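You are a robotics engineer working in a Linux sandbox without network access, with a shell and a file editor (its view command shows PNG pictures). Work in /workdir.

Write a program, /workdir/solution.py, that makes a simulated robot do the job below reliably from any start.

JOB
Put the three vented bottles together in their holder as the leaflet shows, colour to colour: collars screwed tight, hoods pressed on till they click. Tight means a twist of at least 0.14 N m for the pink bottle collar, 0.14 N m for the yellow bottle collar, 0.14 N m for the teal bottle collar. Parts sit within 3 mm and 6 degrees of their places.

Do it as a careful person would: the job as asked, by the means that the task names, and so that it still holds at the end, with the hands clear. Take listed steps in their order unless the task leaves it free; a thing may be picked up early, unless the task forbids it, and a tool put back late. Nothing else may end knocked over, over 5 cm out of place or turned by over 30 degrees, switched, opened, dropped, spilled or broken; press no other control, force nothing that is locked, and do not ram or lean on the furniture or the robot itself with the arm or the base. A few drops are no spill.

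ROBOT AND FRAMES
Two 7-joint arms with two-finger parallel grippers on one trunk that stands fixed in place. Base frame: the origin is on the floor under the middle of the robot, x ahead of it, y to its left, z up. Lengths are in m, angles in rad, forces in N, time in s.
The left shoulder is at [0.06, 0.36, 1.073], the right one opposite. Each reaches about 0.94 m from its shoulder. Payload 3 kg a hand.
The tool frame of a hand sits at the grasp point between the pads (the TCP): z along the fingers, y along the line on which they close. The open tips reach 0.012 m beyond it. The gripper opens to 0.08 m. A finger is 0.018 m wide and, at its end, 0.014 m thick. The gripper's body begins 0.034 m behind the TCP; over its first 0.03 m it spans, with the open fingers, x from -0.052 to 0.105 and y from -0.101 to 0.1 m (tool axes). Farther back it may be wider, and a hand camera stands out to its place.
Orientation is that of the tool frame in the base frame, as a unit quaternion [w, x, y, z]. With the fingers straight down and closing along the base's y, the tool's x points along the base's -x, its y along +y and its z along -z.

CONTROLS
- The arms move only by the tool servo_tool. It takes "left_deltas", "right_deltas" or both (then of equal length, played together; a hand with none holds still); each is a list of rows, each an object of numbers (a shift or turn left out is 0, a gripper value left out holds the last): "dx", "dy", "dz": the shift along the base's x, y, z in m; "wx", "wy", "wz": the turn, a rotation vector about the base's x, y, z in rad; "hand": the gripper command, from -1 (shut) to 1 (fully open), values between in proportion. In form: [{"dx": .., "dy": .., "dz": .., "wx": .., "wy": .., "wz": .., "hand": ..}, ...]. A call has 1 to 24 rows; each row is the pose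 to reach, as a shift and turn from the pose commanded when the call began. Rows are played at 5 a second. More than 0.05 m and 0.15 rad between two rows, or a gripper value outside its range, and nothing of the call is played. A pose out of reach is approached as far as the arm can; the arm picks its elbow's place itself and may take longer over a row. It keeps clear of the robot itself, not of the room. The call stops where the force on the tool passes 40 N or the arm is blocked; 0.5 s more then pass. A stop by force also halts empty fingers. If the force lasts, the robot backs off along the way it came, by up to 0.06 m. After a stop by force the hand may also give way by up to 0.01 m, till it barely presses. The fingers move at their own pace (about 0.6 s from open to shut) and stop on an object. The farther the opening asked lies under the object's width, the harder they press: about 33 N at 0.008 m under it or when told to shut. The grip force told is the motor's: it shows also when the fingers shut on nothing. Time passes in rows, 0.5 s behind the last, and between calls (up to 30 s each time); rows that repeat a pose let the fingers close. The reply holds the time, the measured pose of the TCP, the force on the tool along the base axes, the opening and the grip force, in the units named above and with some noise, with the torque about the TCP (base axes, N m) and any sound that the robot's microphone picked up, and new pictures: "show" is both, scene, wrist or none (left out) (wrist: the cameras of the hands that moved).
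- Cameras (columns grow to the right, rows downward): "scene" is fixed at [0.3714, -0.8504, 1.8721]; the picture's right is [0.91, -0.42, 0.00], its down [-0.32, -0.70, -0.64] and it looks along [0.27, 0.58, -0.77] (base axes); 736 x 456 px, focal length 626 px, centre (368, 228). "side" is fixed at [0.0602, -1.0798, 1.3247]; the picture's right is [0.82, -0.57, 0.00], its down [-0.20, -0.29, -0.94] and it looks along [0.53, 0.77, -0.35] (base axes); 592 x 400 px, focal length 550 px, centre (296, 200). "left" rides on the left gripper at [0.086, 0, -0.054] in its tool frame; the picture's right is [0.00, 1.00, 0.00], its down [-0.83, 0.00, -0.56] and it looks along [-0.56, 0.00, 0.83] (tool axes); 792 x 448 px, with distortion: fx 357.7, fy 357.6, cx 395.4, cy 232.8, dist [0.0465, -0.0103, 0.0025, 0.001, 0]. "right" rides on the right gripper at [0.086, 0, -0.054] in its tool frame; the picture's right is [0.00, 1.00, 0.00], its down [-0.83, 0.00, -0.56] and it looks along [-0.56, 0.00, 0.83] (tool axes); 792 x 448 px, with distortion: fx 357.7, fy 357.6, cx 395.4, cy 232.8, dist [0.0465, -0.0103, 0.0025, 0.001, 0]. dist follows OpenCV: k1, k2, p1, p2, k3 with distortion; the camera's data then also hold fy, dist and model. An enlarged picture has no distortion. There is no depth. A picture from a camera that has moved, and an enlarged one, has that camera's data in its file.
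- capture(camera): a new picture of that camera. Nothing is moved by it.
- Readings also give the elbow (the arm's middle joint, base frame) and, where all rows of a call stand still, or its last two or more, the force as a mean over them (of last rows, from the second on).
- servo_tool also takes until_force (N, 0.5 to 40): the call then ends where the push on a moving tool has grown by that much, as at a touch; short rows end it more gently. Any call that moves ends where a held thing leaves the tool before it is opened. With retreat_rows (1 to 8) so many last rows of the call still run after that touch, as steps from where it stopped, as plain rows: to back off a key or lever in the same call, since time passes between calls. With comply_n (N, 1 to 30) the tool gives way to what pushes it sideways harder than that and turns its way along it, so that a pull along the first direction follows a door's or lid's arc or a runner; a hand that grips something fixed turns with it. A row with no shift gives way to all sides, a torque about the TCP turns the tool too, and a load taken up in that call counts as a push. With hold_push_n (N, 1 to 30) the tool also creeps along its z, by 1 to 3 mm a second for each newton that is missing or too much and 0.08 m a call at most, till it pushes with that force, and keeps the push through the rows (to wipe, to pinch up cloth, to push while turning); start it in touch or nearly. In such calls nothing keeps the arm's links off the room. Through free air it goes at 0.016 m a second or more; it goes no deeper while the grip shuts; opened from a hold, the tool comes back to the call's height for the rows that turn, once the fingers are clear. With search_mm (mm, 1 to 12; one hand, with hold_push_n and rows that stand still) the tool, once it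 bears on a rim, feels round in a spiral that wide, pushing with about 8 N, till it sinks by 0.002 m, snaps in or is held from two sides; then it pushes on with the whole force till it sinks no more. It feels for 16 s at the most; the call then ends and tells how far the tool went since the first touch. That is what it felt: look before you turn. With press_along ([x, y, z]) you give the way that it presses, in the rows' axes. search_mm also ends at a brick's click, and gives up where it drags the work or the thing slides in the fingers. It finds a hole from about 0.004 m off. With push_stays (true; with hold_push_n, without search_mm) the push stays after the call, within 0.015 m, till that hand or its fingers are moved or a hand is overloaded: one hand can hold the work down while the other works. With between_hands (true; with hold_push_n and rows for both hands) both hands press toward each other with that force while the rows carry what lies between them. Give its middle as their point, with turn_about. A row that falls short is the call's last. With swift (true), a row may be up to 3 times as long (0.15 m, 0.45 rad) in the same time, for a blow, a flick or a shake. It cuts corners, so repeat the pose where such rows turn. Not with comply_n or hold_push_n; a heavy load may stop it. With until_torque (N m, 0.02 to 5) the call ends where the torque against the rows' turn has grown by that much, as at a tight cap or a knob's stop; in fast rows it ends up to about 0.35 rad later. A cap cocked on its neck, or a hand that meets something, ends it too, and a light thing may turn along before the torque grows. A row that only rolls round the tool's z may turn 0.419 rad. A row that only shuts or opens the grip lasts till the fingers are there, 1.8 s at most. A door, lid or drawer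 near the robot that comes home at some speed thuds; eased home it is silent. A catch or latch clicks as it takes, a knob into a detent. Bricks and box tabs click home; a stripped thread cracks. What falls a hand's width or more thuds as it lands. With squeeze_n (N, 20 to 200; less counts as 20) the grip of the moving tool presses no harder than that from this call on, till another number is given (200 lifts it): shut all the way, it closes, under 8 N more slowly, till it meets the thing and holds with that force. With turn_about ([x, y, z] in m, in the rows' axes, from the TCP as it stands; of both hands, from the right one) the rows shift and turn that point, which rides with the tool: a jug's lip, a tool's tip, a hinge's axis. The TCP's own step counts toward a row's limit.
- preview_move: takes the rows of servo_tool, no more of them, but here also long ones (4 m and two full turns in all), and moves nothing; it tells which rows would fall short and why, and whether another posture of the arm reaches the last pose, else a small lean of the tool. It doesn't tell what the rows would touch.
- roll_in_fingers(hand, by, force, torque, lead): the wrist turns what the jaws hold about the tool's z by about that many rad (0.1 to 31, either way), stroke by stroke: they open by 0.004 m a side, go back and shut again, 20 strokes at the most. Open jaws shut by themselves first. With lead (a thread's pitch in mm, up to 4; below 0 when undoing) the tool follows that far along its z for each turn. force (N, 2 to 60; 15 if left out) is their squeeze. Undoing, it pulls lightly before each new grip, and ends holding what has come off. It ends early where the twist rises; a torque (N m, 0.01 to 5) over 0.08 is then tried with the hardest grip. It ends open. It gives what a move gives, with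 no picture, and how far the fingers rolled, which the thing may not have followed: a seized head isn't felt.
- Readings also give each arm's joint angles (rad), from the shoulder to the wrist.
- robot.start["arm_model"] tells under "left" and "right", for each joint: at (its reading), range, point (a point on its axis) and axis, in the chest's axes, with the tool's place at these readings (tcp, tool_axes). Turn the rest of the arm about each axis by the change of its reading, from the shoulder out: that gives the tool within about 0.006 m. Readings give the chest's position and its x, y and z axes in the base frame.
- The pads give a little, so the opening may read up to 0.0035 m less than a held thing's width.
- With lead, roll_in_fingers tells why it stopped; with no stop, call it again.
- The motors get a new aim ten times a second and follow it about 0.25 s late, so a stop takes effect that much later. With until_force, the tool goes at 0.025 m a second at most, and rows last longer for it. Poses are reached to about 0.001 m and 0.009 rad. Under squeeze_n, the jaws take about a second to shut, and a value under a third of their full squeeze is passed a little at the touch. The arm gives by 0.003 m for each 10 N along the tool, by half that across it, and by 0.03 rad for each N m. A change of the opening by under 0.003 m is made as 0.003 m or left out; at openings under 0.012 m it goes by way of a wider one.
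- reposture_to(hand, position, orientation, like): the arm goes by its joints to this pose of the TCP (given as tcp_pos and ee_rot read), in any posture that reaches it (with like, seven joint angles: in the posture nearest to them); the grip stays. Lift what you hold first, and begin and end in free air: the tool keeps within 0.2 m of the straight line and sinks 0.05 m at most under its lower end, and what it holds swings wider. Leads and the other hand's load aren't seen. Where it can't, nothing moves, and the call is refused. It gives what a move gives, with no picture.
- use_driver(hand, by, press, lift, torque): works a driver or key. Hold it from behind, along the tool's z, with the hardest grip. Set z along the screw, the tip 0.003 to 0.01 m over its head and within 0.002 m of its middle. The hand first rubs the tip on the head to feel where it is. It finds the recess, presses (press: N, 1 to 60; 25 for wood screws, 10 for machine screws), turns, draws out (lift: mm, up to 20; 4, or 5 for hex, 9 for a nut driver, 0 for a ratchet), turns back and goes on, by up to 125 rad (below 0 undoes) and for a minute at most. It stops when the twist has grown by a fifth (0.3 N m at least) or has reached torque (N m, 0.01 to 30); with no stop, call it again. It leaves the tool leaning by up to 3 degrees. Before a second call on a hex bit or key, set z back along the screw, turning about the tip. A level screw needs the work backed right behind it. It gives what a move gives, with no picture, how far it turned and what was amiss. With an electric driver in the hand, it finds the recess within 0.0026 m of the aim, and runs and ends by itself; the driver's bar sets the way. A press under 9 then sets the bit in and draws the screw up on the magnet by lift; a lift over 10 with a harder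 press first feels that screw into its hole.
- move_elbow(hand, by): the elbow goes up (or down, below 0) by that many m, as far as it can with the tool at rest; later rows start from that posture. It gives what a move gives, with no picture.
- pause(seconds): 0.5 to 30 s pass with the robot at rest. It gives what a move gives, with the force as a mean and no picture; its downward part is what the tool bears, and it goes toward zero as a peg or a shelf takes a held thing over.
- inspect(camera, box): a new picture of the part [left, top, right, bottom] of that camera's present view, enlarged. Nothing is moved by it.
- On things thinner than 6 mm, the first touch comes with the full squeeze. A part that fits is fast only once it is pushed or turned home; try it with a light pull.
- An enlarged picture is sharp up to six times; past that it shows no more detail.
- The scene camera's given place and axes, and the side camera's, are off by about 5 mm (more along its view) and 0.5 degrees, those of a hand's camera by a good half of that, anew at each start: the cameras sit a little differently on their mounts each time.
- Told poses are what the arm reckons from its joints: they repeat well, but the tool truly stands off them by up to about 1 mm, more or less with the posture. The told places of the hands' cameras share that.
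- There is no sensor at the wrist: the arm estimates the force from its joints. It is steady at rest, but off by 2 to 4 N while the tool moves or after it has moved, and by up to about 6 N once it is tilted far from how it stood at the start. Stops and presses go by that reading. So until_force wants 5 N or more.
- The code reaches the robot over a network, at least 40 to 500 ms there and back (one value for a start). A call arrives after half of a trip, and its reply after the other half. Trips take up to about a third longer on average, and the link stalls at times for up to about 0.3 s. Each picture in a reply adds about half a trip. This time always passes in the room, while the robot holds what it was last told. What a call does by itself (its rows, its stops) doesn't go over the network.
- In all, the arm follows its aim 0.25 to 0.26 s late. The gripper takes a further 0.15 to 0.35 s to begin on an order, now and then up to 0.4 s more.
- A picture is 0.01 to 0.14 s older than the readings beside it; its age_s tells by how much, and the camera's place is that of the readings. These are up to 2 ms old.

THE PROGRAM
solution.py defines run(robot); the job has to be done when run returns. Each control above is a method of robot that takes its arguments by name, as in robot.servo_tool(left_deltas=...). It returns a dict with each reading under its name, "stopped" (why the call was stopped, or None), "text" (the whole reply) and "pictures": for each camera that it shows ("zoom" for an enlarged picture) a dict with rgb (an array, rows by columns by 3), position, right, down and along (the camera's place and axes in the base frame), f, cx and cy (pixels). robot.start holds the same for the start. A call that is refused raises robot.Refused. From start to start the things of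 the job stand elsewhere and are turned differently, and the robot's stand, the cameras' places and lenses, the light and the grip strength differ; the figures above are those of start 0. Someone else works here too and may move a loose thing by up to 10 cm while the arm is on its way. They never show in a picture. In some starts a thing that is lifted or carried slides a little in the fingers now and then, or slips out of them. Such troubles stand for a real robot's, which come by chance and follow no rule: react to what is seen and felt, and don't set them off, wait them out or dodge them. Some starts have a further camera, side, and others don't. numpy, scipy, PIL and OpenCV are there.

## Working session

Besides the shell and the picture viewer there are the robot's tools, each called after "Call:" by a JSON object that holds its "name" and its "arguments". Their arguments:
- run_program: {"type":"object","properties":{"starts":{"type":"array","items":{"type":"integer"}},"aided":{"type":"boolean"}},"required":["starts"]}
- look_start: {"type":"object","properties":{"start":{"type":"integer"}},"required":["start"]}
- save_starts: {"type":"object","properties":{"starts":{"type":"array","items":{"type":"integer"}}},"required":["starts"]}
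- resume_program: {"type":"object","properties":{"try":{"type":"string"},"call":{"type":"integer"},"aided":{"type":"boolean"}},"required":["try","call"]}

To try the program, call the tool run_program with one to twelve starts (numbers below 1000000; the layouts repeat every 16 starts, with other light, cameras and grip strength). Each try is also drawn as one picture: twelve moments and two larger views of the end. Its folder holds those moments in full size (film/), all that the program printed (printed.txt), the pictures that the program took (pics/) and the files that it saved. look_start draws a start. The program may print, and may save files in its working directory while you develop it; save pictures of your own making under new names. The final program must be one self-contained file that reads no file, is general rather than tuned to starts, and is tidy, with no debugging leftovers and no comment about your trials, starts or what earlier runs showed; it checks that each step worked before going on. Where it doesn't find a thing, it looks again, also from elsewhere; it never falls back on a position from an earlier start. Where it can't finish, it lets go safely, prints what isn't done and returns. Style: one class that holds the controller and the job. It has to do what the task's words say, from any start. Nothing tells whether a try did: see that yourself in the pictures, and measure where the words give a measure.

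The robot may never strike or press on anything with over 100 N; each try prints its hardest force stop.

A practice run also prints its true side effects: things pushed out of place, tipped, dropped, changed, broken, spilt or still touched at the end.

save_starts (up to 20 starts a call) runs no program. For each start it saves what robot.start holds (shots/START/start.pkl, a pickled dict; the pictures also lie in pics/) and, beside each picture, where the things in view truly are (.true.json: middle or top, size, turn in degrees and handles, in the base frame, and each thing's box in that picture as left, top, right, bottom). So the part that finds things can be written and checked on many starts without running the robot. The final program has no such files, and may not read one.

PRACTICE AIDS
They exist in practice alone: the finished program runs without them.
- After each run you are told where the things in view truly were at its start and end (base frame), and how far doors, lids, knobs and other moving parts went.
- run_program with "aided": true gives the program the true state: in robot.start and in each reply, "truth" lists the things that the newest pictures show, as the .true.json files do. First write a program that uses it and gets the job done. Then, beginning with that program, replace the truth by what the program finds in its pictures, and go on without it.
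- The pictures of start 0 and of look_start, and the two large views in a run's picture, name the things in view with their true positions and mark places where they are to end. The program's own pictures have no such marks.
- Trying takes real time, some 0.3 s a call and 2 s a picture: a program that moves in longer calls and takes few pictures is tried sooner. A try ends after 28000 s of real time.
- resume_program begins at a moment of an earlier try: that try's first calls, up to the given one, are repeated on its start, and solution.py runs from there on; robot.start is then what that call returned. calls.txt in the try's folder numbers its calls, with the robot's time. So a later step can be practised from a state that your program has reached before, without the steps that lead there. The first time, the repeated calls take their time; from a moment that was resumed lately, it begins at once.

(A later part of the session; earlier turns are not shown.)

```bash
cd /workdir/dev; cat skills.py log.py
```

```text
    # ------------------------------------------------------------------ skills

    def holds(self, hand, part):
        low, high = PARTS[part.kind].held
        return low < self.opening(hand) < high and self.readings[hand + "_grasp_force"] > 3

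    def view_from(self, hand, point, yaw, tilt, back, gap=None):
        """Stand back from a TCP position along the fingers and take a picture."""
        self.travel(hand, point - back * self.attitude(yaw, tilt)[:, 2], yaw, tilt, gap)
        return self.look(hand)

    def reach_in(self, hand, point, yaw, tilt):
        """Bring the open jaws round a part, feeling the last of the way."""
        self.arrive(hand, (point - 0.04 * self.attitude(yaw, tilt)[:, 2], yaw, tilt))
        self.arrive(hand, (point, yaw, tilt), step=0.005, until_force=7)

    def let_go(self, hand, gap):
        """Open the jaws and draw the fingers back."""
        self.jaws(hand, min(max(gap, self.opening(hand) + 0.012), 0.08))
        self.load = None
        self.shift(hand, -0.07 * self.aim[hand][1][:, 2], step=0.02)

    def lift(self, load):
        self.load = load
        stopped = self.shift(load.hand, 0.012 * UP, step=0.006)
        if stopped:
            raise Setback(stopped)

    def note_grip(self, plan, held):
        """Keep a held part's pose in the axes of the tool."""
        point, axes = self.pose(plan.hand)
        plan.offset, plan.turn = axes.T @ (held.at - point), axes.T @ held.axes

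    def pick(self, plan):
        """Close in on a part by the pictures, grip it, see how it sits in the fingers and lift it."""
        hand, part, yaw, tilt = plan.hand, plan.part, plan.pick.yaw, plan.pick.tilt
        shape, planned = PARTS[part.kind], part.at.copy()
        for back in (0.085, 0.04):
            view = self.view_from(hand, self.grasp_point(part, yaw, tilt), yaw, tilt, back, shape.gap)
            if not self.spot(view, part) or np.linalg.norm(part.at - planned) > 0.008:
                raise Setback("it is not where it was")
        self.reach_in(hand, self.grasp_point(part, yaw, tilt), yaw, tilt)
        self.jaws(hand, 0.0, squeeze_n=shape.squeeze)
        if not self.holds(hand, part):
            raise Setback("the jaws missed it")
        view = self.look(hand)
        jaw = view.tool[1][:, 1]
        held = self.thing(part.kind, part.colour, part.at - jaw * (jaw @ (part.at - view.tool[0])), part.axes)
        held.bare = part.bare
        if part.kind == "teat":
            held.axes = (np.eye(3) + min(self.opening(hand) / 0.0098 - 1, 0) * np.outer(jaw, jaw)) @ held.axes
        found = self.fit([view], held, self.freedom(0.001, lean=0.003, squash=0.05), 10)
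        self.note_grip(plan, found if found.support > 0.4 else held)
        self.note("pick", found=found, held=held, plan=plan)
        self.lift(plan)

    def spot_held(self, view, plan):
        """See whether and how the part still sits in the fingers."""
        point, axes = view.tool
        held = self.thing(plan.part.kind, plan.part.colour, point + axes @ plan.offset, axes @ plan.turn)
        held.bare = True
        slides = np.zeros((6, 7))
        slides[:3, :3] = (axes * (0.002, 0.0005, 0.002)).T
        slides[3, :6] = 0.04 * np.r_[np.cross(axes[:, 1], held.at - point), axes[:, 1]]
        slides[4, :6] = 0.005 * np.r_[np.cross(axes[:, 0], held.at - point), axes[:, 0]]
        slides[5, 6] = 0.05 if held.kind == "teat" else 0.004
        found = self.fit([view], held, slides[[1, 2, 5]], 10)
        if found.support < 0.4 or np.linalg.norm(found.at - held.at) > 0.0022:
            far = self.fit([view], held, slides * np.c_[[4, 1, 4, 5, 4, 1]], 40)
            slid = max(self.fit([view], held, slides, 12), self.fit([view], far, slides, 8), key=lambda fit: fit.support)
            found = slid if slid.support > found.support + 0.08 else found
        self.note("held", found=found, held=held, plan=plan)
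        if found.support < 0.35:
            raise Setback("it is not to be seen in the fingers")
        self.note_grip(plan, found)

    def spot_seat(self, view, kind, well):
        """Where a part is to end: in its well, or on the axis of what is there already."""
        expected = self.seat(kind, well)
        if not self.track_holder(view) and not self.track_holder(self.view_of(view.hand, self.dot(well), 0.27)):
            self.find_holder()
        goal, stack = self.seat(kind, well), self.stack(well)
        if np.linalg.norm(goal - expected) > 0.01:
            raise Setback("the holder is not where it was")
        if stack:
            base = next(part for part in stack if part.kind == ("collar" if kind == "hood" else "bottle"))
            found = self.fit([view], base, self.freedom(0.001), 6)
            if found.support > 0.4 and np.linalg.norm((found.at - goal)[:2]) < 0.003:
                base.at = found.at
            goal[:2] = base.at[:2]
        return goal

    def put(self, plan):
        """Carry the held part over its goal, aim by the picture and lower it."""
        hand, part, yaw, tilt = plan.hand, plan.part, plan.put.yaw, plan.put.tilt
        for _ in range(4):
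            point = plan.goal - self.attitude(yaw, tilt) @ plan.offset
            rise = max(TABLE + TRAVEL - point[2], 0.08)
            back = rise / np.cos(tilt / 2)
            view = self.view_from(hand, point + max(rise - 0.01 - back * np.cos(tilt), 0) * UP, yaw, tilt, back)
            if not self.holds(hand, part):
                raise Setback("it left the fingers")
            self.spot_held(view, plan)
            if plan.well:
                plan.goal = self.spot_seat(view, part.kind, plan.well)
            upright = np.arctan2(-plan.turn[0, 2], -plan.turn[2, 2])
            if abs(upright - tilt) > 0.025:
                tilt = np.clip(upright, -1.1, 1.1)
            if self.lower(plan, yaw, tilt):
                return
            self.shift(hand, (PARTS[part.kind].entry + 0.01) * UP, step=0.015)
        raise Setback("it does not go down")

    def lower(self, plan, yaw, tilt):
        """Set the held part down by feel; says whether it got as far as it should."""
        hand, kind = plan.hand, plan.part.kind
        point = plan.goal - self.attitude(yaw, tilt) @ plan.offset
        entry = point + (PARTS[kind].entry + 0.008) * UP
        self.arrive(hand, (np.r_[point[:2], max(self.aim[hand][0][2], entry[2])], yaw, tilt), (entry, yaw, tilt))
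        self.clicked = False
        self.move(hand, (point - 0.004 * UP, yaw, tilt), step=0.005, until_force=6)
        short = self.pose(hand)[0][2] - point[2]
        self.note("lower", short=short, plan=plan)
        if not self.holds(hand, plan.part):
            raise Setback("it left the fingers")
        return short < {"teat": 0.013, "bottle": 0.025}.get(kind, 0.003) if plan.well else short < 0.004

    def press(self, hand):
        """Push the held hood down till it clicks: with a rising steady force, then with firmer strokes."""
        for push in (9, 16, 23, 30, 30):
            if not self.clicked:
                self.servo(hand, [self.aim[hand]] * 5, 0.0, hold_push_n=push, press_along=[0, 0, -1], squeeze_n=200)
                self.note("press", push=push, clicked=self.clicked)
        for step in (0.0015, 0.003):
            if not self.clicked:
                self.shift(hand, 0.002 * UP)
                self.shift(hand, -0.022 * UP, step=step, until_force=34)
                self.note("press", step=step, clicked=self.clicked)
        return self.clicked

    def is_seated(self, view, part, well):
        """Whether a view shows the part straight and down on its seat; if so it joins that stack."""
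        model = self.thing(part.kind, part.colour, self.spot_seat(view, part.kind, well))
        model.well = well
        found = self.fit([view], model, self.freedom(0.002, 0.001, 0.03), 12)
        self.note("seated", found=found, goal=model.at)
        if (found.support < 0.45 or np.linalg.norm((found.at - model.at)[:2]) > 0.0025
                or abs(found.at[2] - model.at[2]) > 0.0025 or self.lean(found) > 0.09):
            return False
        part.at, part.axes, part.well = np.r_[found.at[:2], model.at[2]], np.eye(3), well
        part.bare = part.astray = False
        part.fast, part.turned = part.kind not in ("collar", "hood"), 0.0
        return True

    def carry(self, plan):
        """Take a part to its goal and see that it stays there."""
        hand, part = plan.hand, plan.part
        self.take_turn(hand)
        part.astray = True
        self.pick(plan)
        self.put(plan)
        part.at, part.axes, part.bare = plan.goal, np.eye(3), False
        part.clicked = bool(plan.well) and part.kind == "hood" and self.press(hand)
        self.let_go(hand, PARTS[part.kind].gap)
        view = self.look(hand)
        if not (self.is_seated(view, part, plan.well) if plan.well else self.spot(view, part)):
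            raise Setback("it did not stay as it was put")
        part.astray = False

    def pinch(self, grasp):
        """Take a part as it lies, closing the jaws no farther than it needs."""
        hand, part, yaw, tilt, point = grasp.hand, grasp.part, grasp.yaw, grasp.tilt, grasp.point
        self.take_turn(hand)
        part.astray, planned = True, part.at + grasp.height * part.axes[:, 2]
        view = self.view_from(hand, point, yaw, tilt, 0.075, grasp.gap)
        if not self.ways_out(part):
            there = self.spot(view, part)
            point = point + part.at + grasp.height * part.axes[:, 2] - planned
            if not there or np.linalg.norm(point - grasp.point) > 0.008:
                raise Setback("it is not where it was")
        self.reach_in(hand, point, yaw, tilt)
        for gap in np.arange(grasp.gap - 0.008, max(grasp.gap - 0.04, 0.002), -0.003):
            self.jaws(hand, gap, squeeze_n=20)
            if self.readings[hand + "_grasp_force"] > 8:
                self.note("pinch")
                self.note_grip(grasp, part)
                return
        raise Setback("the jaws missed it")

    def draw_out(self, part):
        """Slide a part out from under the rack's plate."""
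        grasp = self.plan_draw(part)
        self.note("draw", grasp=grasp)
        hand, yaw, tilt = grasp.hand, grasp.yaw, grasp.tilt
        self.pinch(grasp)
        start = self.aim[hand][0]
        self.move(hand, (start + grasp.way * (0.1, 0.1, 1), yaw, tilt), (start + grasp.way, yaw, tilt),
                  step=0.005, until_force=10)
        part.at = part.at + (self.pose(hand)[0] - start) * (1, 1, 0)
        self.note("pinch")
        if self.pose(hand)[0][2] > start[2] + 0.004:
            self.shift(hand, -grasp.way[2] * UP, step=0.005, until_force=6)
        self.let_go(hand, grasp.gap)

    def set_right(self, grasp):
        """Bring a part to the free spot, turned as near upright as one grip allows."""
        hand, end = grasp.hand, grasp.release
        self.note("right", grasp=grasp)
        self.pinch(grasp)
        self.lift(grasp)
        self.travel(hand, end.point + 0.06 * UP, end.yaw, end.tilt)
        self.arrive(hand, (end.point + 0.015 * UP, end.yaw, end.tilt), step=0.02)
        self.move(hand, (end.point - 0.001 * UP, end.yaw, end.tilt), step=0.005, until_force=7)
        self.note("pinch")
        grasp.part.at = end.spot
        self.let_go(hand, grasp.gap)

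    def press_again(self, hood):
        """Take hold of a hood that sits on its collar without having clicked, and press it home."""
        if not hood.clicked:
            boxes = self.obstacles(self.stack(hood.well))
            stances = [(self.stance(hand, hood, tilt, boxes), hand) for hand in HANDS for tilt in TILTS[:5]]
            stance, hand = min(stances, key=lambda option: option[0].cost)
            if stance.cost == np.inf:
                raise Setback("no hand reaches it")
            yaw, tilt, gap = stance.yaw, stance.tilt, PARTS["hood"].gap
            self.take_turn(hand)
            view = self.view_from(hand, self.grasp_point(hood, yaw, tilt), yaw, tilt, 0.08, gap)
            hood.at = self.spot_seat(view, "hood", hood.well)
            self.reach_in(hand, self.grasp_point(hood, yaw, tilt), yaw, tilt)
            self.jaws(hand, 0.0, squeeze_n=200)
            self.clicked = False
            hood.clicked = self.holds(hand, hood) and self.press(hand)
            self.let_go(hand, gap)
        hood.fast = hood.clicked

    def stroke(self, hand, around, end, firm):
        """Turn the held collar toward a yaw under a push; gives the turn made and whether the twist stopped it."""
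        for force in (5, 11, 17) if firm else (4, 8):
            push = dict(hold_push_n=force, press_along=[0, 0, -1])
            self.servo(hand, [self.aim[hand]] * 2, **push)
        start = self.angles(hand)[0]
        yaws = np.linspace(start, end, int((start - end) / (0.09 if firm else 0.14)) + 2)[1:25]
        drift = self.aim[hand][0] - around(start)[0]
        poses = [(point + drift, self.attitude(yaw, tilt)) for point, yaw, tilt in map(around, yaws)]
        stopped = self.servo(hand, poses, until_torque=0.24 if firm else 0.5, **push)["stopped"]
        return start - self.angles(hand)[0], "torque" in (stopped or "")

    def screw(self, collar):
        """Run a collar down its thread and tighten it, pushing the bottle down so that it doesn't spin."""
        plan = self.plan_strokes(collar)
        hand, tilt, gap = plan.hand, plan.tilt, PARTS["collar"].gap
        self.note("strokes", plan=plan)
        self.take_turn(hand)
        middle = np.clip(0.0, plan.end, plan.start)
        view = self.view_from(hand, self.grasp_point(collar, middle, tilt), middle, tilt, 0.07, gap)
        target = self.thing("collar", collar.colour, self.spot_seat(view, "collar", collar.well) - 0.001 * UP)

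        def around(yaw):
            return self.grasp_point(target, yaw, tilt), yaw, tilt

        self.arrive(hand, (around(plan.start)[0] - 0.07 * self.attitude(plan.start, tilt)[:, 2], plan.start, tilt))
        self.reach_in(hand, *around(plan.start))
        self.jaws(hand, 0.0, squeeze_n=200)
        stops, limit, tight = 0, collar.turned + 17, False
        for _ in range(40):
            if tight or collar.turned > limit:
                break
            if self.angles(hand)[0] - plan.end < 0.45 or not self.holds(hand, collar):
                self.jaws(hand, gap)
                self.arrive(hand, *[around(yaw) for yaw in np.linspace(self.angles(hand)[0], plan.start, 8)[1:]])
                self.jaws(hand, 0.0, squeeze_n=200)
            if not self.holds(hand, collar):
                raise Setback("the jaws missed it")
            turn, stopped = self.stroke(hand, around, plan.end, firm=collar.turned > 6.5)
            collar.turned += turn
            stops = (stops + 1 if turn < 0.4 else 1) if stopped else 0
            tight = stops >= (2 if collar.turned > COLLAR_TURN else 6)
            self.note("stroke", turned=collar.turned, stops=stops)
        self.let_go(hand, gap)
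        view = self.view_from(hand, self.grasp_point(target, middle, tilt), middle, tilt, 0.07)
        goal = self.spot_seat(view, "collar", collar.well) - COLLAR_TRAVEL * UP
        found = self.fit([view], self.thing("collar", collar.colour, goal), self.freedom(0.0005, 0.003, 0.02), 12)
        self.note("screwed", found=found, goal=goal)
        collar.at = np.r_[found.at[:2], goal[2]]
        collar.fast = tight and found.support > 0.45 and found.at[2] - goal[2] < 0.0025

    # ----------------------------------------------------------------- the job

    def set_down(self, load):
        """Lower what a hand still holds onto the free spot, or a vent into its rack."""
        hand, part = load.hand, load.part
        tilt = np.clip(np.arctan2(-load.turn[0, 2], -load.turn[2, 2]), -0.7, 0.45)
        axes = self.attitude(0.0, tilt)
        held = self.thing(part.kind, part.colour, axes @ load.offset, axes @ load.turn)
        if part.kind == "vent" and self.lean(held) < 0.15 and self.holds(hand, part):
            point = self.free_spot("vent") - held.at
        else:
            point = self.free_spot() - np.r_[held.at[:2], self.body(held)[:, 2].min()]
        self.travel(hand, point + (PARTS[part.kind].entry + 0.012) * UP, 0.0, tilt)
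        self.move(hand, (point - 0.012 * UP, 0.0, tilt), step=0.005, until_force=6)

    def free_hand(self):
        """After a setback: set down what the working hand still holds, and draw it back."""
        hand, load = self.load.hand if self.load else self.busy, self.load
        if load:
            self.fell = True
            with suppress(Setback):
                self.jaws(hand, None)
                if self.opening(hand) > 0.003 and self.readings[hand + "_grasp_force"] > 3:
                    self.take_turn(hand)
                    self.set_down(load)
            load.part.at = self.aim[hand][0].copy()
        if load or self.aim[hand][0][2] < TABLE + TRAVEL - 0.02:
            self.let_go(hand, 0.0)

    def find_again(self, part):
        """Find a part whose place is in doubt: on a stack near by, or anywhere else."""
        for well, yaw in product(self.open_wells(part.kind), (0.0, 0.5)):
            seat = self.seat(part.kind, well)
            if part.colour in (None, well) and np.linalg.norm((part.at - seat)[:2]) < 0.045:
                if self.is_seated(self.view_of(self.nearer(seat), seat, 0.17, yaw * np.sign(seat[1]), 0.1), part, well):
                    return
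        if not self.relocate(part):
            part.tries += TRIES // 3

    def waiting(self):
        """The parts to turn to next: those that are astray, else those of the first step that isn't through."""
        parts = [part for part in self.parts if not part.fast and part.tries < TRIES]
        groups = [[part for part in parts if part.astray]]
        for kind in STEPS:
            wells = self.open_wells(kind)
            groups.append([part for part in parts if part.kind == kind
                           and (part.well or any(part.colour in (None, well) for well in wells))])
        return next(filter(None, groups), [])

    def advance(self, parts):
        """Do the next thing for one of the waiting parts."""
        part = min(parts, key=lambda part: (not part.well, part.tries))
        plan = None if part.astray or part.well else self.plan(parts)
        part = plan.part if plan else part
        part.tries += 1
        if part.astray:
            self.find_again(part)
        elif part.well:
            (self.screw if part.kind == "collar" else self.press_again)(part)
        elif plan.cost < NO_WAY:
            self.note("plan", plan=plan)
            self.carry(plan)
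        else:
            self.note("plan", plan=plan)
            try:
                self.draw_out(part) if self.ways_out(part) else self.set_right(self.plan_righting(part))
            except Setback:
                part.astray = True
                raise

    def run(self):
        try:
            self.survey()
            self.note("survey")
            while parts := self.waiting():
                try:
                    self.advance(parts)
                except Setback as trouble:
                    self.note("SETBACK", why=str(trouble)[:90])
                    self.free_hand()
        except Setback as trouble:
            print("Stopped:", trouble)
        for hand in HANDS:
            with suppress(Setback):
                self.park(hand)
        for well in COLOURS:
            missing = STEPS[sum(part.fast for part in self.stack(well)):]
            print(f"{well} bottle:", "not done: " + ", ".join(missing) if missing else "done")

import pickle,traceback,time as _time
OUT=[]
_print=print
def say(*a): OUT.append(' '.join(map(str,a))+'\n')
def short(s): return '' if not s else ('TORQUE' if 'torque grew' in s else 'TOUCH' if 'as was asked' in s else s[:100])
NAMES={'bottle':'vented','vent':'vent tube','teat':'teat','collar':'collar','hood':'hood'}
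LIFT={'bottle':0.043,'vent':-0.017,'teat':0.017,'collar':0.0108,'hood':0.018}
mm=lambda a:'('+' '.join('%.1f'%x for x in np.ravel(a)*1000)+')'
class Logged(BottleJob):
    log=None; truth=None; lasthand='left'; lastreply=None
    def true(self,p):
        c=[(np.array(t['centre'])-LIFT[p.kind]*p.axes[:,2],t) for t in self.truth or [] if NAMES[p.kind] in t['name'] and (p.colour is None or p.colour in t['name'])]
        if not c: return ''
        a,t=min(c,key=lambda x:np.linalg.norm(x[0]-p.at)); return f"err{mm(p.at-a)} tt{t['tilt']}"
    def note(self,tag,**k):
        h=self.lasthand; r=self.readings; out=[]; f=k.get('found'); p=k.get('plan')
        if tag=='survey':
            out=[f"holder {self.holder.round(4)} n={len(self.parts)} mounts {[mm(m) for m in self.mounts.values()]} trays",*[f"{t.at[:2].round(3)} {np.arctan2(t.axes[1,0],t.axes[0,0]):.3f} s{t.support:.2f}" for t in self.trays],'rack',mm([(q.at-self.rack.at)@self.rack.axes[:,1] for q in self.parts if q.kind=='vent'])]
            self.truth=self.robot.start.get('truth'); out+=['\n  ',' '.join(q.kind[0]+self.true(q)[3:-4] for q in self.parts)] if self.truth else []
        elif tag=='plan':
            out=[p.part.colour,p.part.kind,p.part.at.round(3),'lean%.2f'%self.lean(p.part),'c%.1f'%p.cost]+([p.hand,'->',p.well,'pick %.2f %.2f put %.2f %.2f'%(p.pick.yaw,p.pick.tilt,p.put.yaw,p.put.tilt)] if p.cost<1e3 else [])
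        elif 'grasp' in k:
            q=k['grasp']; out=[q.part.colour,q.part.kind,q.hand,'c%.1f yaw%.2f tilt%.2f h%.3f d%.3f'%(q.cost,q.yaw,q.tilt,q.height,q.depth)]+([mm(q.way)] if tag=='draw' else ['-> %d yaw%.2f tilt%.2f z%.3f'%(q.release.degrees,q.release.yaw,q.release.tilt,q.release.point[2])])
        elif tag=='strokes': out=[p.hand,'%.2f %.2f..%.2f'%(p.tilt,p.start,p.end)]
        else:
            if f is not None:
                ref=k['held'].at if 'held' in k else k['goal']; d=f.at-ref
                if 'held' in k: d=self.pose(p.hand)[1].T@d
                out+=[f"d{mm(d)} lean{self.lean(f):.3f} det{np.linalg.det(f.axes):.2f} s{f.support:.2f}/{f.seen:.2f}",self.true(f)]
            out+=[f"{n}={np.round(v,4) if isinstance(v,(float,np.ndarray)) else v}" for n,v in k.items() if n not in('found','held','plan','goal','way')]
            if tag in('lower','stroke','press','pick','pinch'): out.append(f"F{r[h+'_wrist_force']} z{r[h+'_tcp_pos'][2]} o{r[h+'_opening']} g{r[h+'_grasp_force']} {short(self.lastreply['stopped'])}")
        say(f"[{r['clock']:.0f}]",tag,*out)
    def servo(self,hand,poses,gap=None,**o):
        self.lasthand=hand
        r=self.lastreply=super().servo(hand,poses,gap,**o)
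        ex=[l for l in r['text'].split('\n') if l and not l.startswith(('left','right','chest','clock','stop','truth'))]
        if ex or (r['stopped'] and 'asked' not in r['stopped']): say(f"[{r['clock']:.0f}] !!",hand,r[hand+'_tcp_pos'],r[hand+'_opening'],[e[:150] for e in ex],short(r['stopped']))
        return r
    def read_view(self,hand,picture):
        if self.log is None: self.log=[]
        p=dict(picture); p['rgb']=cv2.imencode('.jpg',p['rgb'][...,::-1],[cv2.IMWRITE_JPEG_QUALITY,96,cv2.IMWRITE_JPEG_SAMPLING_FACTOR,cv2.IMWRITE_JPEG_SAMPLING_FACTOR_444])[1]
        self.truth=self.readings.get('truth')
        state=pickle.dumps({k:getattr(self,k) for k in('mounts','gains','holder','slots','trays','rack','parts','layout')})
        self.log.append(dict(hand=hand,pic=p,pose=self.pose(hand),opening=self.opening(hand),truth=self.truth,clock=self.readings['clock'],state=state,stack=[f.name for f in traceback.extract_stack()[-7:-2]]))
        return super().read_view(hand,picture)
    def dump(self):
        pickle.dump(dict(log=self.log or []),open('log.pkl','wb')); open('out.txt','w').write(''.join(OUT))
def run(robot):
    job=JOB(robot)
    try: job.run()
    except Exception: say(traceback.format_exc()); print('CRASH')
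    finally: say('cpu',_time.process_time()); job.dump()
JOB=Logged
```

```bash
cd /workdir/dev; cat vision.py
```

```text
    # ---------------------------------------------------------------- pictures

    def look(self, hand):
        """Take a picture with a hand's camera."""
        reply = self.robot.capture(camera=hand)
        self.readings.update(reply)
        return self.read_view(hand, reply["pictures"][hand])

    def read_view(self, hand, picture):
        """Balance a picture's colours, and note its camera and where the fingers hide it."""
        rgb = cv2.GaussianBlur(picture["rgb"].astype(np.float32), (0, 0), 0.7) + 0.5
        logs = np.log(rgb[::4, ::4].reshape(-1, 3))
        green = logs[:, 1] - logs[:, ::2].mean(axis=1)
        table = ((green > 0.08) & (green < 0.3) & (np.abs(logs[:, 0] - logs[:, 2]) < 0.4)
                 & (logs[:, 1] > np.log(50)) & (logs[:, 1] < np.log(240)))
        if table.mean() > 0.08:
            tint = np.exp(np.median(logs[table] - logs[table, 1:2], axis=0))
            self.gains[hand] = (TABLE_TINT / tint).astype(np.float32)
        balanced = rgb * self.gains[hand]
        burnt = (rgb.min(axis=2) > 210) & (np.ptp(rgb, axis=2) < np.ptp(balanced, axis=2))
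        rgb = np.where(burnt[..., None], rgb, balanced)
        view = Record(hand=hand, tool=self.pose(hand), rgb=rgb, hsv=cv2.cvtColor(rgb, cv2.COLOR_RGB2HSV), maps={},
                      told=(np.array(picture["position"]),
                            np.array([picture[name] for name in ("right", "down", "along")]).T),
                      focal=np.array([picture["f"], picture.get("fy", picture["f"])]),
                      centre=np.array([picture["cx"], picture["cy"]]),
                      dist=np.array(picture.get("dist", np.zeros(5))),
                      clear=np.zeros(rgb.shape[:2], np.float32))
        self.mount(view, self.mounts[hand])
        view.clear[2:-2, 2:-2] = 1
        point, axes = view.tool
        for side in (-1, 1):
            finger = np.array([(x, side * (self.opening(hand) / 2 + y), z) for x in (-0.0095, 0.0095)
                               for z, inner, outer in ((0.012, 0, 0.015), (-0.01, 0, 0.018), (-0.036, 0.012, 0.042))
                               for y in (inner, outer)])
            pixels = self.project(view, point + finger @ axes.T)
            cv2.fillConvexPoly(view.clear, cv2.convexHull(pixels.astype(np.int32)), 0)
        return view

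    @staticmethod
    def mount(view, error):
        """Place a view's camera, given how far it is shifted and turned on its mount."""
        origin, axes = view.told
        view.origin, view.axes = origin + axes @ error[:3], axes @ Rotation.from_rotvec(error[3:]).as_matrix()

    @staticmethod
    def project(view, points):
        local = (points - view.origin) @ view.axes
        x, y = np.moveaxis(np.clip(local[..., :2] / np.maximum(local[..., 2:], 0.01), -1.6, 1.6), -1, 0)
        k1, k2, p1, p2, k3 = view.dist
        square = x * x + y * y
        scale = 1 + square * (k1 + square * (k2 + square * k3))
        return view.centre + view.focal * np.stack(
            [x * scale + 2 * p1 * x * y + p2 * (square + 2 * x * x),
             y * scale + 2 * p2 * x * y + p1 * (square + 2 * y * y)], axis=-1)

    @staticmethod
    def cast(view, pixels, height):
        """Where the rays through pixels meet a level plane."""
        plain = cv2.undistortPoints(((pixels - view.centre) / view.focal)[:, None], np.eye(3), view.dist)[:, 0]
        rays = np.c_[plain, np.ones(len(plain))] @ view.axes.T
        return view.origin + rays * (height - view.origin[2]) / np.minimum(rays[:, 2:], -0.05)

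    @staticmethod
    def sample(image, pixels):
        return cv2.remap(image, np.atleast_3d(pixels - 0.5).astype(np.float32), None, cv2.INTER_LINEAR)

    def tint_maps(self, view, tint):
        """How well each pixel fits a colour, from 0 to 1; for cream also with the glare added."""
        if tint == "tray":
            return [1 - self.tint_maps(view, "table")[0]]
        names = ("cream", "pale") if tint == "cream" else (tint,)
        hue, saturation, value = np.moveaxis(view.hsv, -1, 0)
        for name in names:
            if name not in view.maps:
                view.maps[name] = np.max(
                    [np.interp(hue, hues, (0, 1, 1, 0)) * np.interp(saturation, saturations, (0, 1, 1, 0))
                     * np.interp(value, values, (0, 1)) for hues, saturations, values in TINTS[name]],
                    axis=0).astype(np.float32)
        return [view.maps[name] for name in names]

    # ------------------------------------------------------------ model fitting

    @staticmethod
    def frame(axis):
        """Axes whose z is the given direction."""
        across = np.cross(np.eye(3)[np.argmin(np.abs(axis))], axis)
        across /= np.linalg.norm(across)
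        return np.array([across, np.cross(axis, across), axis]).T

    @staticmethod
    def lathe(profile, turns=np.linspace(0, 2 * np.pi, 48, endpoint=False)):
        return np.concatenate([np.c_[r * np.cos(turns), r * np.sin(turns), np.full(len(turns), z)]
                               for r, z in profile])

    @staticmethod
    def tint_of(thing):
        return {"vent": "blue", "teat": "cream", "tray": "tray"}.get(thing.kind, thing.colour)

    def loops(self, view, thing):
        """The closed outlines that a thing shows in a view, each with its colour."""
        tint, loops = self.tint_of(thing), []
        if thing.kind == "tray":
            solids = [np.array([(x * (thing.size[0] / 2 - a), y * (thing.size[1] / 2 - b), z)
                                for x in (-1, 1) for y in (-1, 1) for a, b in ((0, 0.008), (0.008, 0))
                                for z in (0, TRAY_RIM)])]
        else:
            solids = [self.lathe(piece) for piece in PROFILES[thing.kind]]
        if thing.kind == "vent" and thing.bare:
            solids.append(self.lathe(PROFILES["tube"][0]))
        if thing.kind == "hood" and thing.well:
            drop = PARTS["hood"].seat - PARTS["collar"].seat + COLLAR_TRAVEL
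            solids.append(self.lathe(PROFILES["collar"][0]) - drop * UP)
        if thing.kind == "bottle":
            x, y, _ = (view.origin - thing.at) @ thing.axes
            half = np.arccos(min(BAND[0][0] / np.hypot(x, y), 0.9))
            turns = np.arctan2(y, x) + np.linspace(-half, half, 25)
            band = np.r_[self.lathe(BAND[:1], turns), self.lathe(BAND[1:], turns[::-1])]
            loops, tint = [(thing.at + band @ thing.axes.T, tint)], "glass"
        for solid in solids:
            points = thing.at + solid @ thing.axes.T
            hull = cv2.convexHull(self.project(view, points).astype(np.float32), returnPoints=False)
            loops.append((points[hull[:, 0]], tint))
        return loops

    def outline(self, view, thing):
        """Points along a thing's outer outline, with their pixels, outward normals and colour."""
        loops = [(points, self.project(view, points), tint) for points, tint in self.loops(view, thing)]
        for points, pixels, tint in loops:
            edges = np.roll(pixels, -1, axis=0) - pixels
            lengths = np.linalg.norm(edges, axis=1) + 1e-9
            ends = np.cumsum(lengths)
            marks = np.arange(0.5, ends[-1], max(3.0, ends[-1] / 150))
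            index = np.searchsorted(ends, marks)
            share = (1 - (ends[index] - marks) / lengths[index])[:, None]
            spots = points[index] * (1 - share) + np.roll(points, -1, axis=0)[index] * share
            sense = np.sign(cv2.contourArea(pixels.astype(np.float32), oriented=True))
            normals = sense * edges[index, ::-1] * (1, -1) / lengths[index, None]
            places = self.project(view, spots)
            outer = np.ones(len(spots), bool)
            for _, other, other_tint in loops:
                if other is not pixels and other_tint == tint:
                    contour = other.astype(np.float32)
                    outer &= np.array([cv2.pointPolygonTest(contour, place.tolist(), False) < 0
                                       for place in places + 1.5 * normals], bool)
            if outer.any():
                yield spots[outer], places[outer], normals[outer], tint

    def edges(self, view, places, normals, tint, reach, ringed=False):
        """Along each normal, the distance to where the colour ends; NaN where it doesn't.

        A ringed patch ends where it turns dark, not at the far side of its ring."""
        offsets = np.arange(-reach - 3, reach + 3.1, 0.5)
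        lines = places[:, None] + offsets[:, None] * normals[:, None]
        clear = self.sample(view.clear, lines) > 0.99
        sides = np.array([[1, 1, 1, 1, 1, 0, 0, 0, -1, -1, -1, -1, -1]], np.float32) / 5
        step = np.max([cv2.filter2D(self.sample(match, lines), -1, sides)
                       for match in self.tint_maps(view, tint)], axis=0)
        step *= cv2.erode(clear.astype(np.float32), np.ones_like(sides, np.uint8)) * (np.abs(offsets) <= reach)
        slope = np.gradient(self.sample(view.rgb, lines), axis=1)
        slope = np.linalg.norm(np.minimum(slope, 0) if ringed else slope, axis=2)
        best = np.argmax(step * np.sqrt(slope) * np.exp(-0.5 * (offsets / reach) ** 2), axis=1)
        found = offsets[best]
        for _ in range(3):
            weights = slope ** 3 * np.exp(-0.5 * ((offsets - found[:, None]) / 1.2) ** 2) + 1e-9
            found = weights @ offsets / weights.sum(axis=1)
        found[step[np.arange(len(best)), best] < 0.35] = np.nan
        return found, clear[:, np.abs(offsets) <= 3].all(axis=1)

    def behind_rack(self, view, points):
        """Which of the points the rack's plate hides from a view."""
        if self.rack is None:
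            return np.zeros(len(points), bool)
        share = (TABLE + RACK_TOP - RACK_PLATE / 2 - points[:, 2:]) / (view.origin[2] - points[:, 2:])
        crossing = (points + share * (view.origin - points) - self.rack.at) @ self.rack.axes
        return (share[:, 0] > 0.01) & (np.abs(crossing[:, :2]) < np.divide(RACK_SIZE, 2) + 0.003).all(axis=1)

    def fit(self, views, thing, freedom, reach=12):
        """A copy of the thing, moved till its outline lies on the edges seen.

        Each row of freedom is a shift, a turn and a squash between the jaws that it may undergo,
        sized as likely. The copy tells how much of its outline is in view (seen) and how much
        of that lies on an edge (support)."""
        first, thing = thing, Record(**vars(thing))
        jaw = views[0].tool[1][:, 1]
        amounts = np.zeros(len(freedom))
        thing.seen = thing.support = 0.0
        for width in np.geomspace(reach, 2.5, 5).round():
            rows, misses, main, seen = [], [], [], []
            for view in views:
                for spots, places, normals, tint in self.outline(view, thing):
                    found, clear = self.edges(view, places, normals, tint, width, thing.kind == "dot")
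                    shifted = self.project(view, spots[:, None] + 1e-4 * np.eye(3))
                    pull, arms = np.einsum("nij,nj->ni", shifted - places[:, None], normals) / 1e-4, spots - thing.at
                    rows.append(np.c_[pull, np.cross(arms, pull), (pull @ jaw) * (arms @ jaw)] @ freedom.T)
                    hidden = self.behind_rack(view, spots)
                    misses.append(np.where(hidden, np.nan, found))
                    main.append(np.full(len(found), tint != "glass"))
                    seen.append(clear & ~hidden)
            if not rows:
                return thing
            rows, misses, main, seen = map(np.concatenate, (rows, misses, main, seen))
            valid, change = np.isfinite(misses), np.zeros(len(freedom))
            for scale in np.geomspace(width / 2, max(width / 8, 0.5), 4):
                weighted = rows[valid].T * 0.2 / (1 + ((misses - rows @ change)[valid] / scale) ** 2)
                change = np.linalg.solve(weighted @ rows[valid] + np.eye(len(freedom)),
                                         weighted @ misses[valid] - amounts)
            amounts += change
            motion = amounts @ freedom
            thing.at = first.at + motion[:3]
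            thing.axes = ((np.eye(3) + motion[6] * np.outer(jaw, jaw))
                          @ Rotation.from_rotvec(motion[3:6]).as_matrix() @ first.axes)
        on_edge = np.abs(np.where(valid, misses - rows @ change, 9)) < 1.3
        thing.seen = (main & seen).sum() / max(main.sum(), 1)
        thing.support = (main & seen & on_edge).sum() / max((main & seen).sum(), 10)
        return thing

    @staticmethod
    def freedom(level=0.0, height=0.0, lean=0.0, spin=0.0, squash=0.0):
        """The likely shifts and turns along the base's axes, as rows for fit."""
        sizes = np.array([level, level, height, lean, lean, spin, squash])
        return np.diag(sizes)[sizes > 0]

    @staticmethod
    def thing(kind, colour, at, axes=np.eye(3)):
        """A thing at a pose. well: the stack that it is on; fast: it is home there;
        bare: it is held or lies, so that all of it shows; astray: its place is in doubt."""
        return Record(kind=kind, colour=colour, at=np.array(at, float), axes=axes,
                      well=None, fast=False, bare=False, astray=False, clicked=False, turned=0.0, tries=0)

    def blobs(self, view, tint, known=()):
        """Middle and area, in pixels, of each patch of a colour outside the known things."""
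        free, moments = view.clear.copy(), []
        for thing in known:
            for points, loop_tint in self.loops(view, thing):
                if loop_tint == tint:
                    contour = self.project(view, points).astype(np.int32)
                    cv2.polylines(cv2.fillPoly(free, [contour], 0), [contour], True, 0, 7)
        for match in self.tint_maps(view, tint):
            mask = (match * free > 0.5).astype(np.uint8)
            for operation in (cv2.MORPH_OPEN, cv2.MORPH_CLOSE):
                mask = cv2.morphologyEx(mask, operation, np.ones((3, 3), np.uint8))
            moments += map(cv2.moments, cv2.findContours(mask, cv2.RETR_EXTERNAL, cv2.CHAIN_APPROX_SIMPLE)[0])
        return [(np.array([m["m10"], m["m01"]]) / m["m00"] + 0.5, m["m00"]) for m in moments if m["m00"] > 60]

    def lay_on(self, view, thing, middle):
        """Slide a thing level till its coloured patch is centred on a pixel; returns its area."""
        height = thing.at[2] + 0.02
        thing.at[:2] = self.cast(view, middle[None], height)[0, :2]
        for _ in range(3):
            loops = [self.project(view, points) for points, tint in self.loops(view, thing) if tint != "glass"]
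            moments = max((cv2.moments(loop.astype(np.float32)) for loop in loops), key=lambda m: m["m00"])
            centre = np.array([moments["m10"], moments["m01"]]) / max(moments["m00"], 1e-6)
            there, here = self.cast(view, np.array([middle, centre]), height)
            thing.at += there - here
        return moments["m00"]

    def likeness(self, views, thing):
        """A fit's support, with what its outline can't tell: the dark of an open end, the edge of glass."""
        cues = []
        for view in views:
            for radius, height, facing in MOUTHS.get(thing.kind, ()):
                if facing * thing.axes[:, 2] @ (view.origin - thing.at) > 0.05:
                    rings = [thing.at + self.lathe([(radius + step, height)]) @ thing.axes.T for step in (-0.0015, 0.0015)]
                    inner, outer = self.sample(view.hsv, self.project(view, np.array(rings)))[..., 2]
                    cues.append(np.mean(outer > 1.2 * inner) - 0.35)
            for _, places, normals, tint in self.outline(view, thing) if thing.kind == "bottle" else ():
                if tint == "glass":
                    across = self.sample(view.rgb, places[:, None] + np.c_[[-2.5, -1, 1, 2.5]] * normals[:, None])
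                    steps = np.abs(np.log(across[:, 2:] / across[:, :2])).max(axis=(1, 2))
                    cues.append(np.mean(steps > 0.1) - 0.5)
        return thing.support * np.sqrt(thing.seen) + 0.6 * sum(cues) / len(views)

    def sightings(self, view, models):
        """For each patch of the models' colour, the upright model that explains it."""
        found = []
        for middle, area in self.blobs(view, self.tint_of(models[0])):
            fits = []
            for model in models:
                guess = self.thing(model.kind, model.colour, model.at)
                if (0.3 < area / max(self.lay_on(view, guess, middle), 1) < 2.2
                        and np.linalg.norm(guess.at - view.origin) < 0.65
                        and (guess.kind == "dot" or self.in_workspace(guess.at))):
                    fits.append(self.fit([view], guess, self.freedom(0.015, 0.0015), 10))
            best = max(fits, key=lambda guess: self.likeness([view], guess), default=None)
            if best and best.support > 0.55 and best.seen > 0.5:
                found.append(best)
        return found

    def fit_any_way(self, views, part, patch):
        """The pose, turned any way round, in which a part with its coloured patch there best explains the views."""
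        middle, toward = PARTS[part.kind].middle, np.mean([view.origin for view in views], axis=0) - patch

        def fit(centre, axis, reach):
            model = self.thing(part.kind, part.colour, centre - middle * axis, self.frame(axis))
            model.bare = True
            found = self.fit(views, model, self.freedom(0.008, 0.008, 0.2, 0.2), reach)
            found.likeness = self.likeness(views, found) - (self.body(found)[:, 2].min() < TABLE - 0.008)
            return found

        fits = []
        for lean in np.linspace(0, np.pi, 7):
            for heading in np.linspace(0, 2 * np.pi, max(round(10 * np.sin(lean)), 1), endpoint=False):
                axis = np.array([np.cos(heading) * np.sin(lean), np.sin(heading) * np.sin(lean), np.cos(lean)])
                outward = toward - axis * (axis @ toward)
                fits.append(fit(patch - 0.018 * (part.kind == "bottle") * outward / np.linalg.norm(outward), axis, 14))
        best = sorted(fits, key=lambda found: -found.likeness)[:4]
        return max((fit(found.at + middle * found.axes[:, 2], way * found.axes[:, 2], 8)
                    for found in best for way in (1, -1)), key=lambda found: found.likeness)
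```

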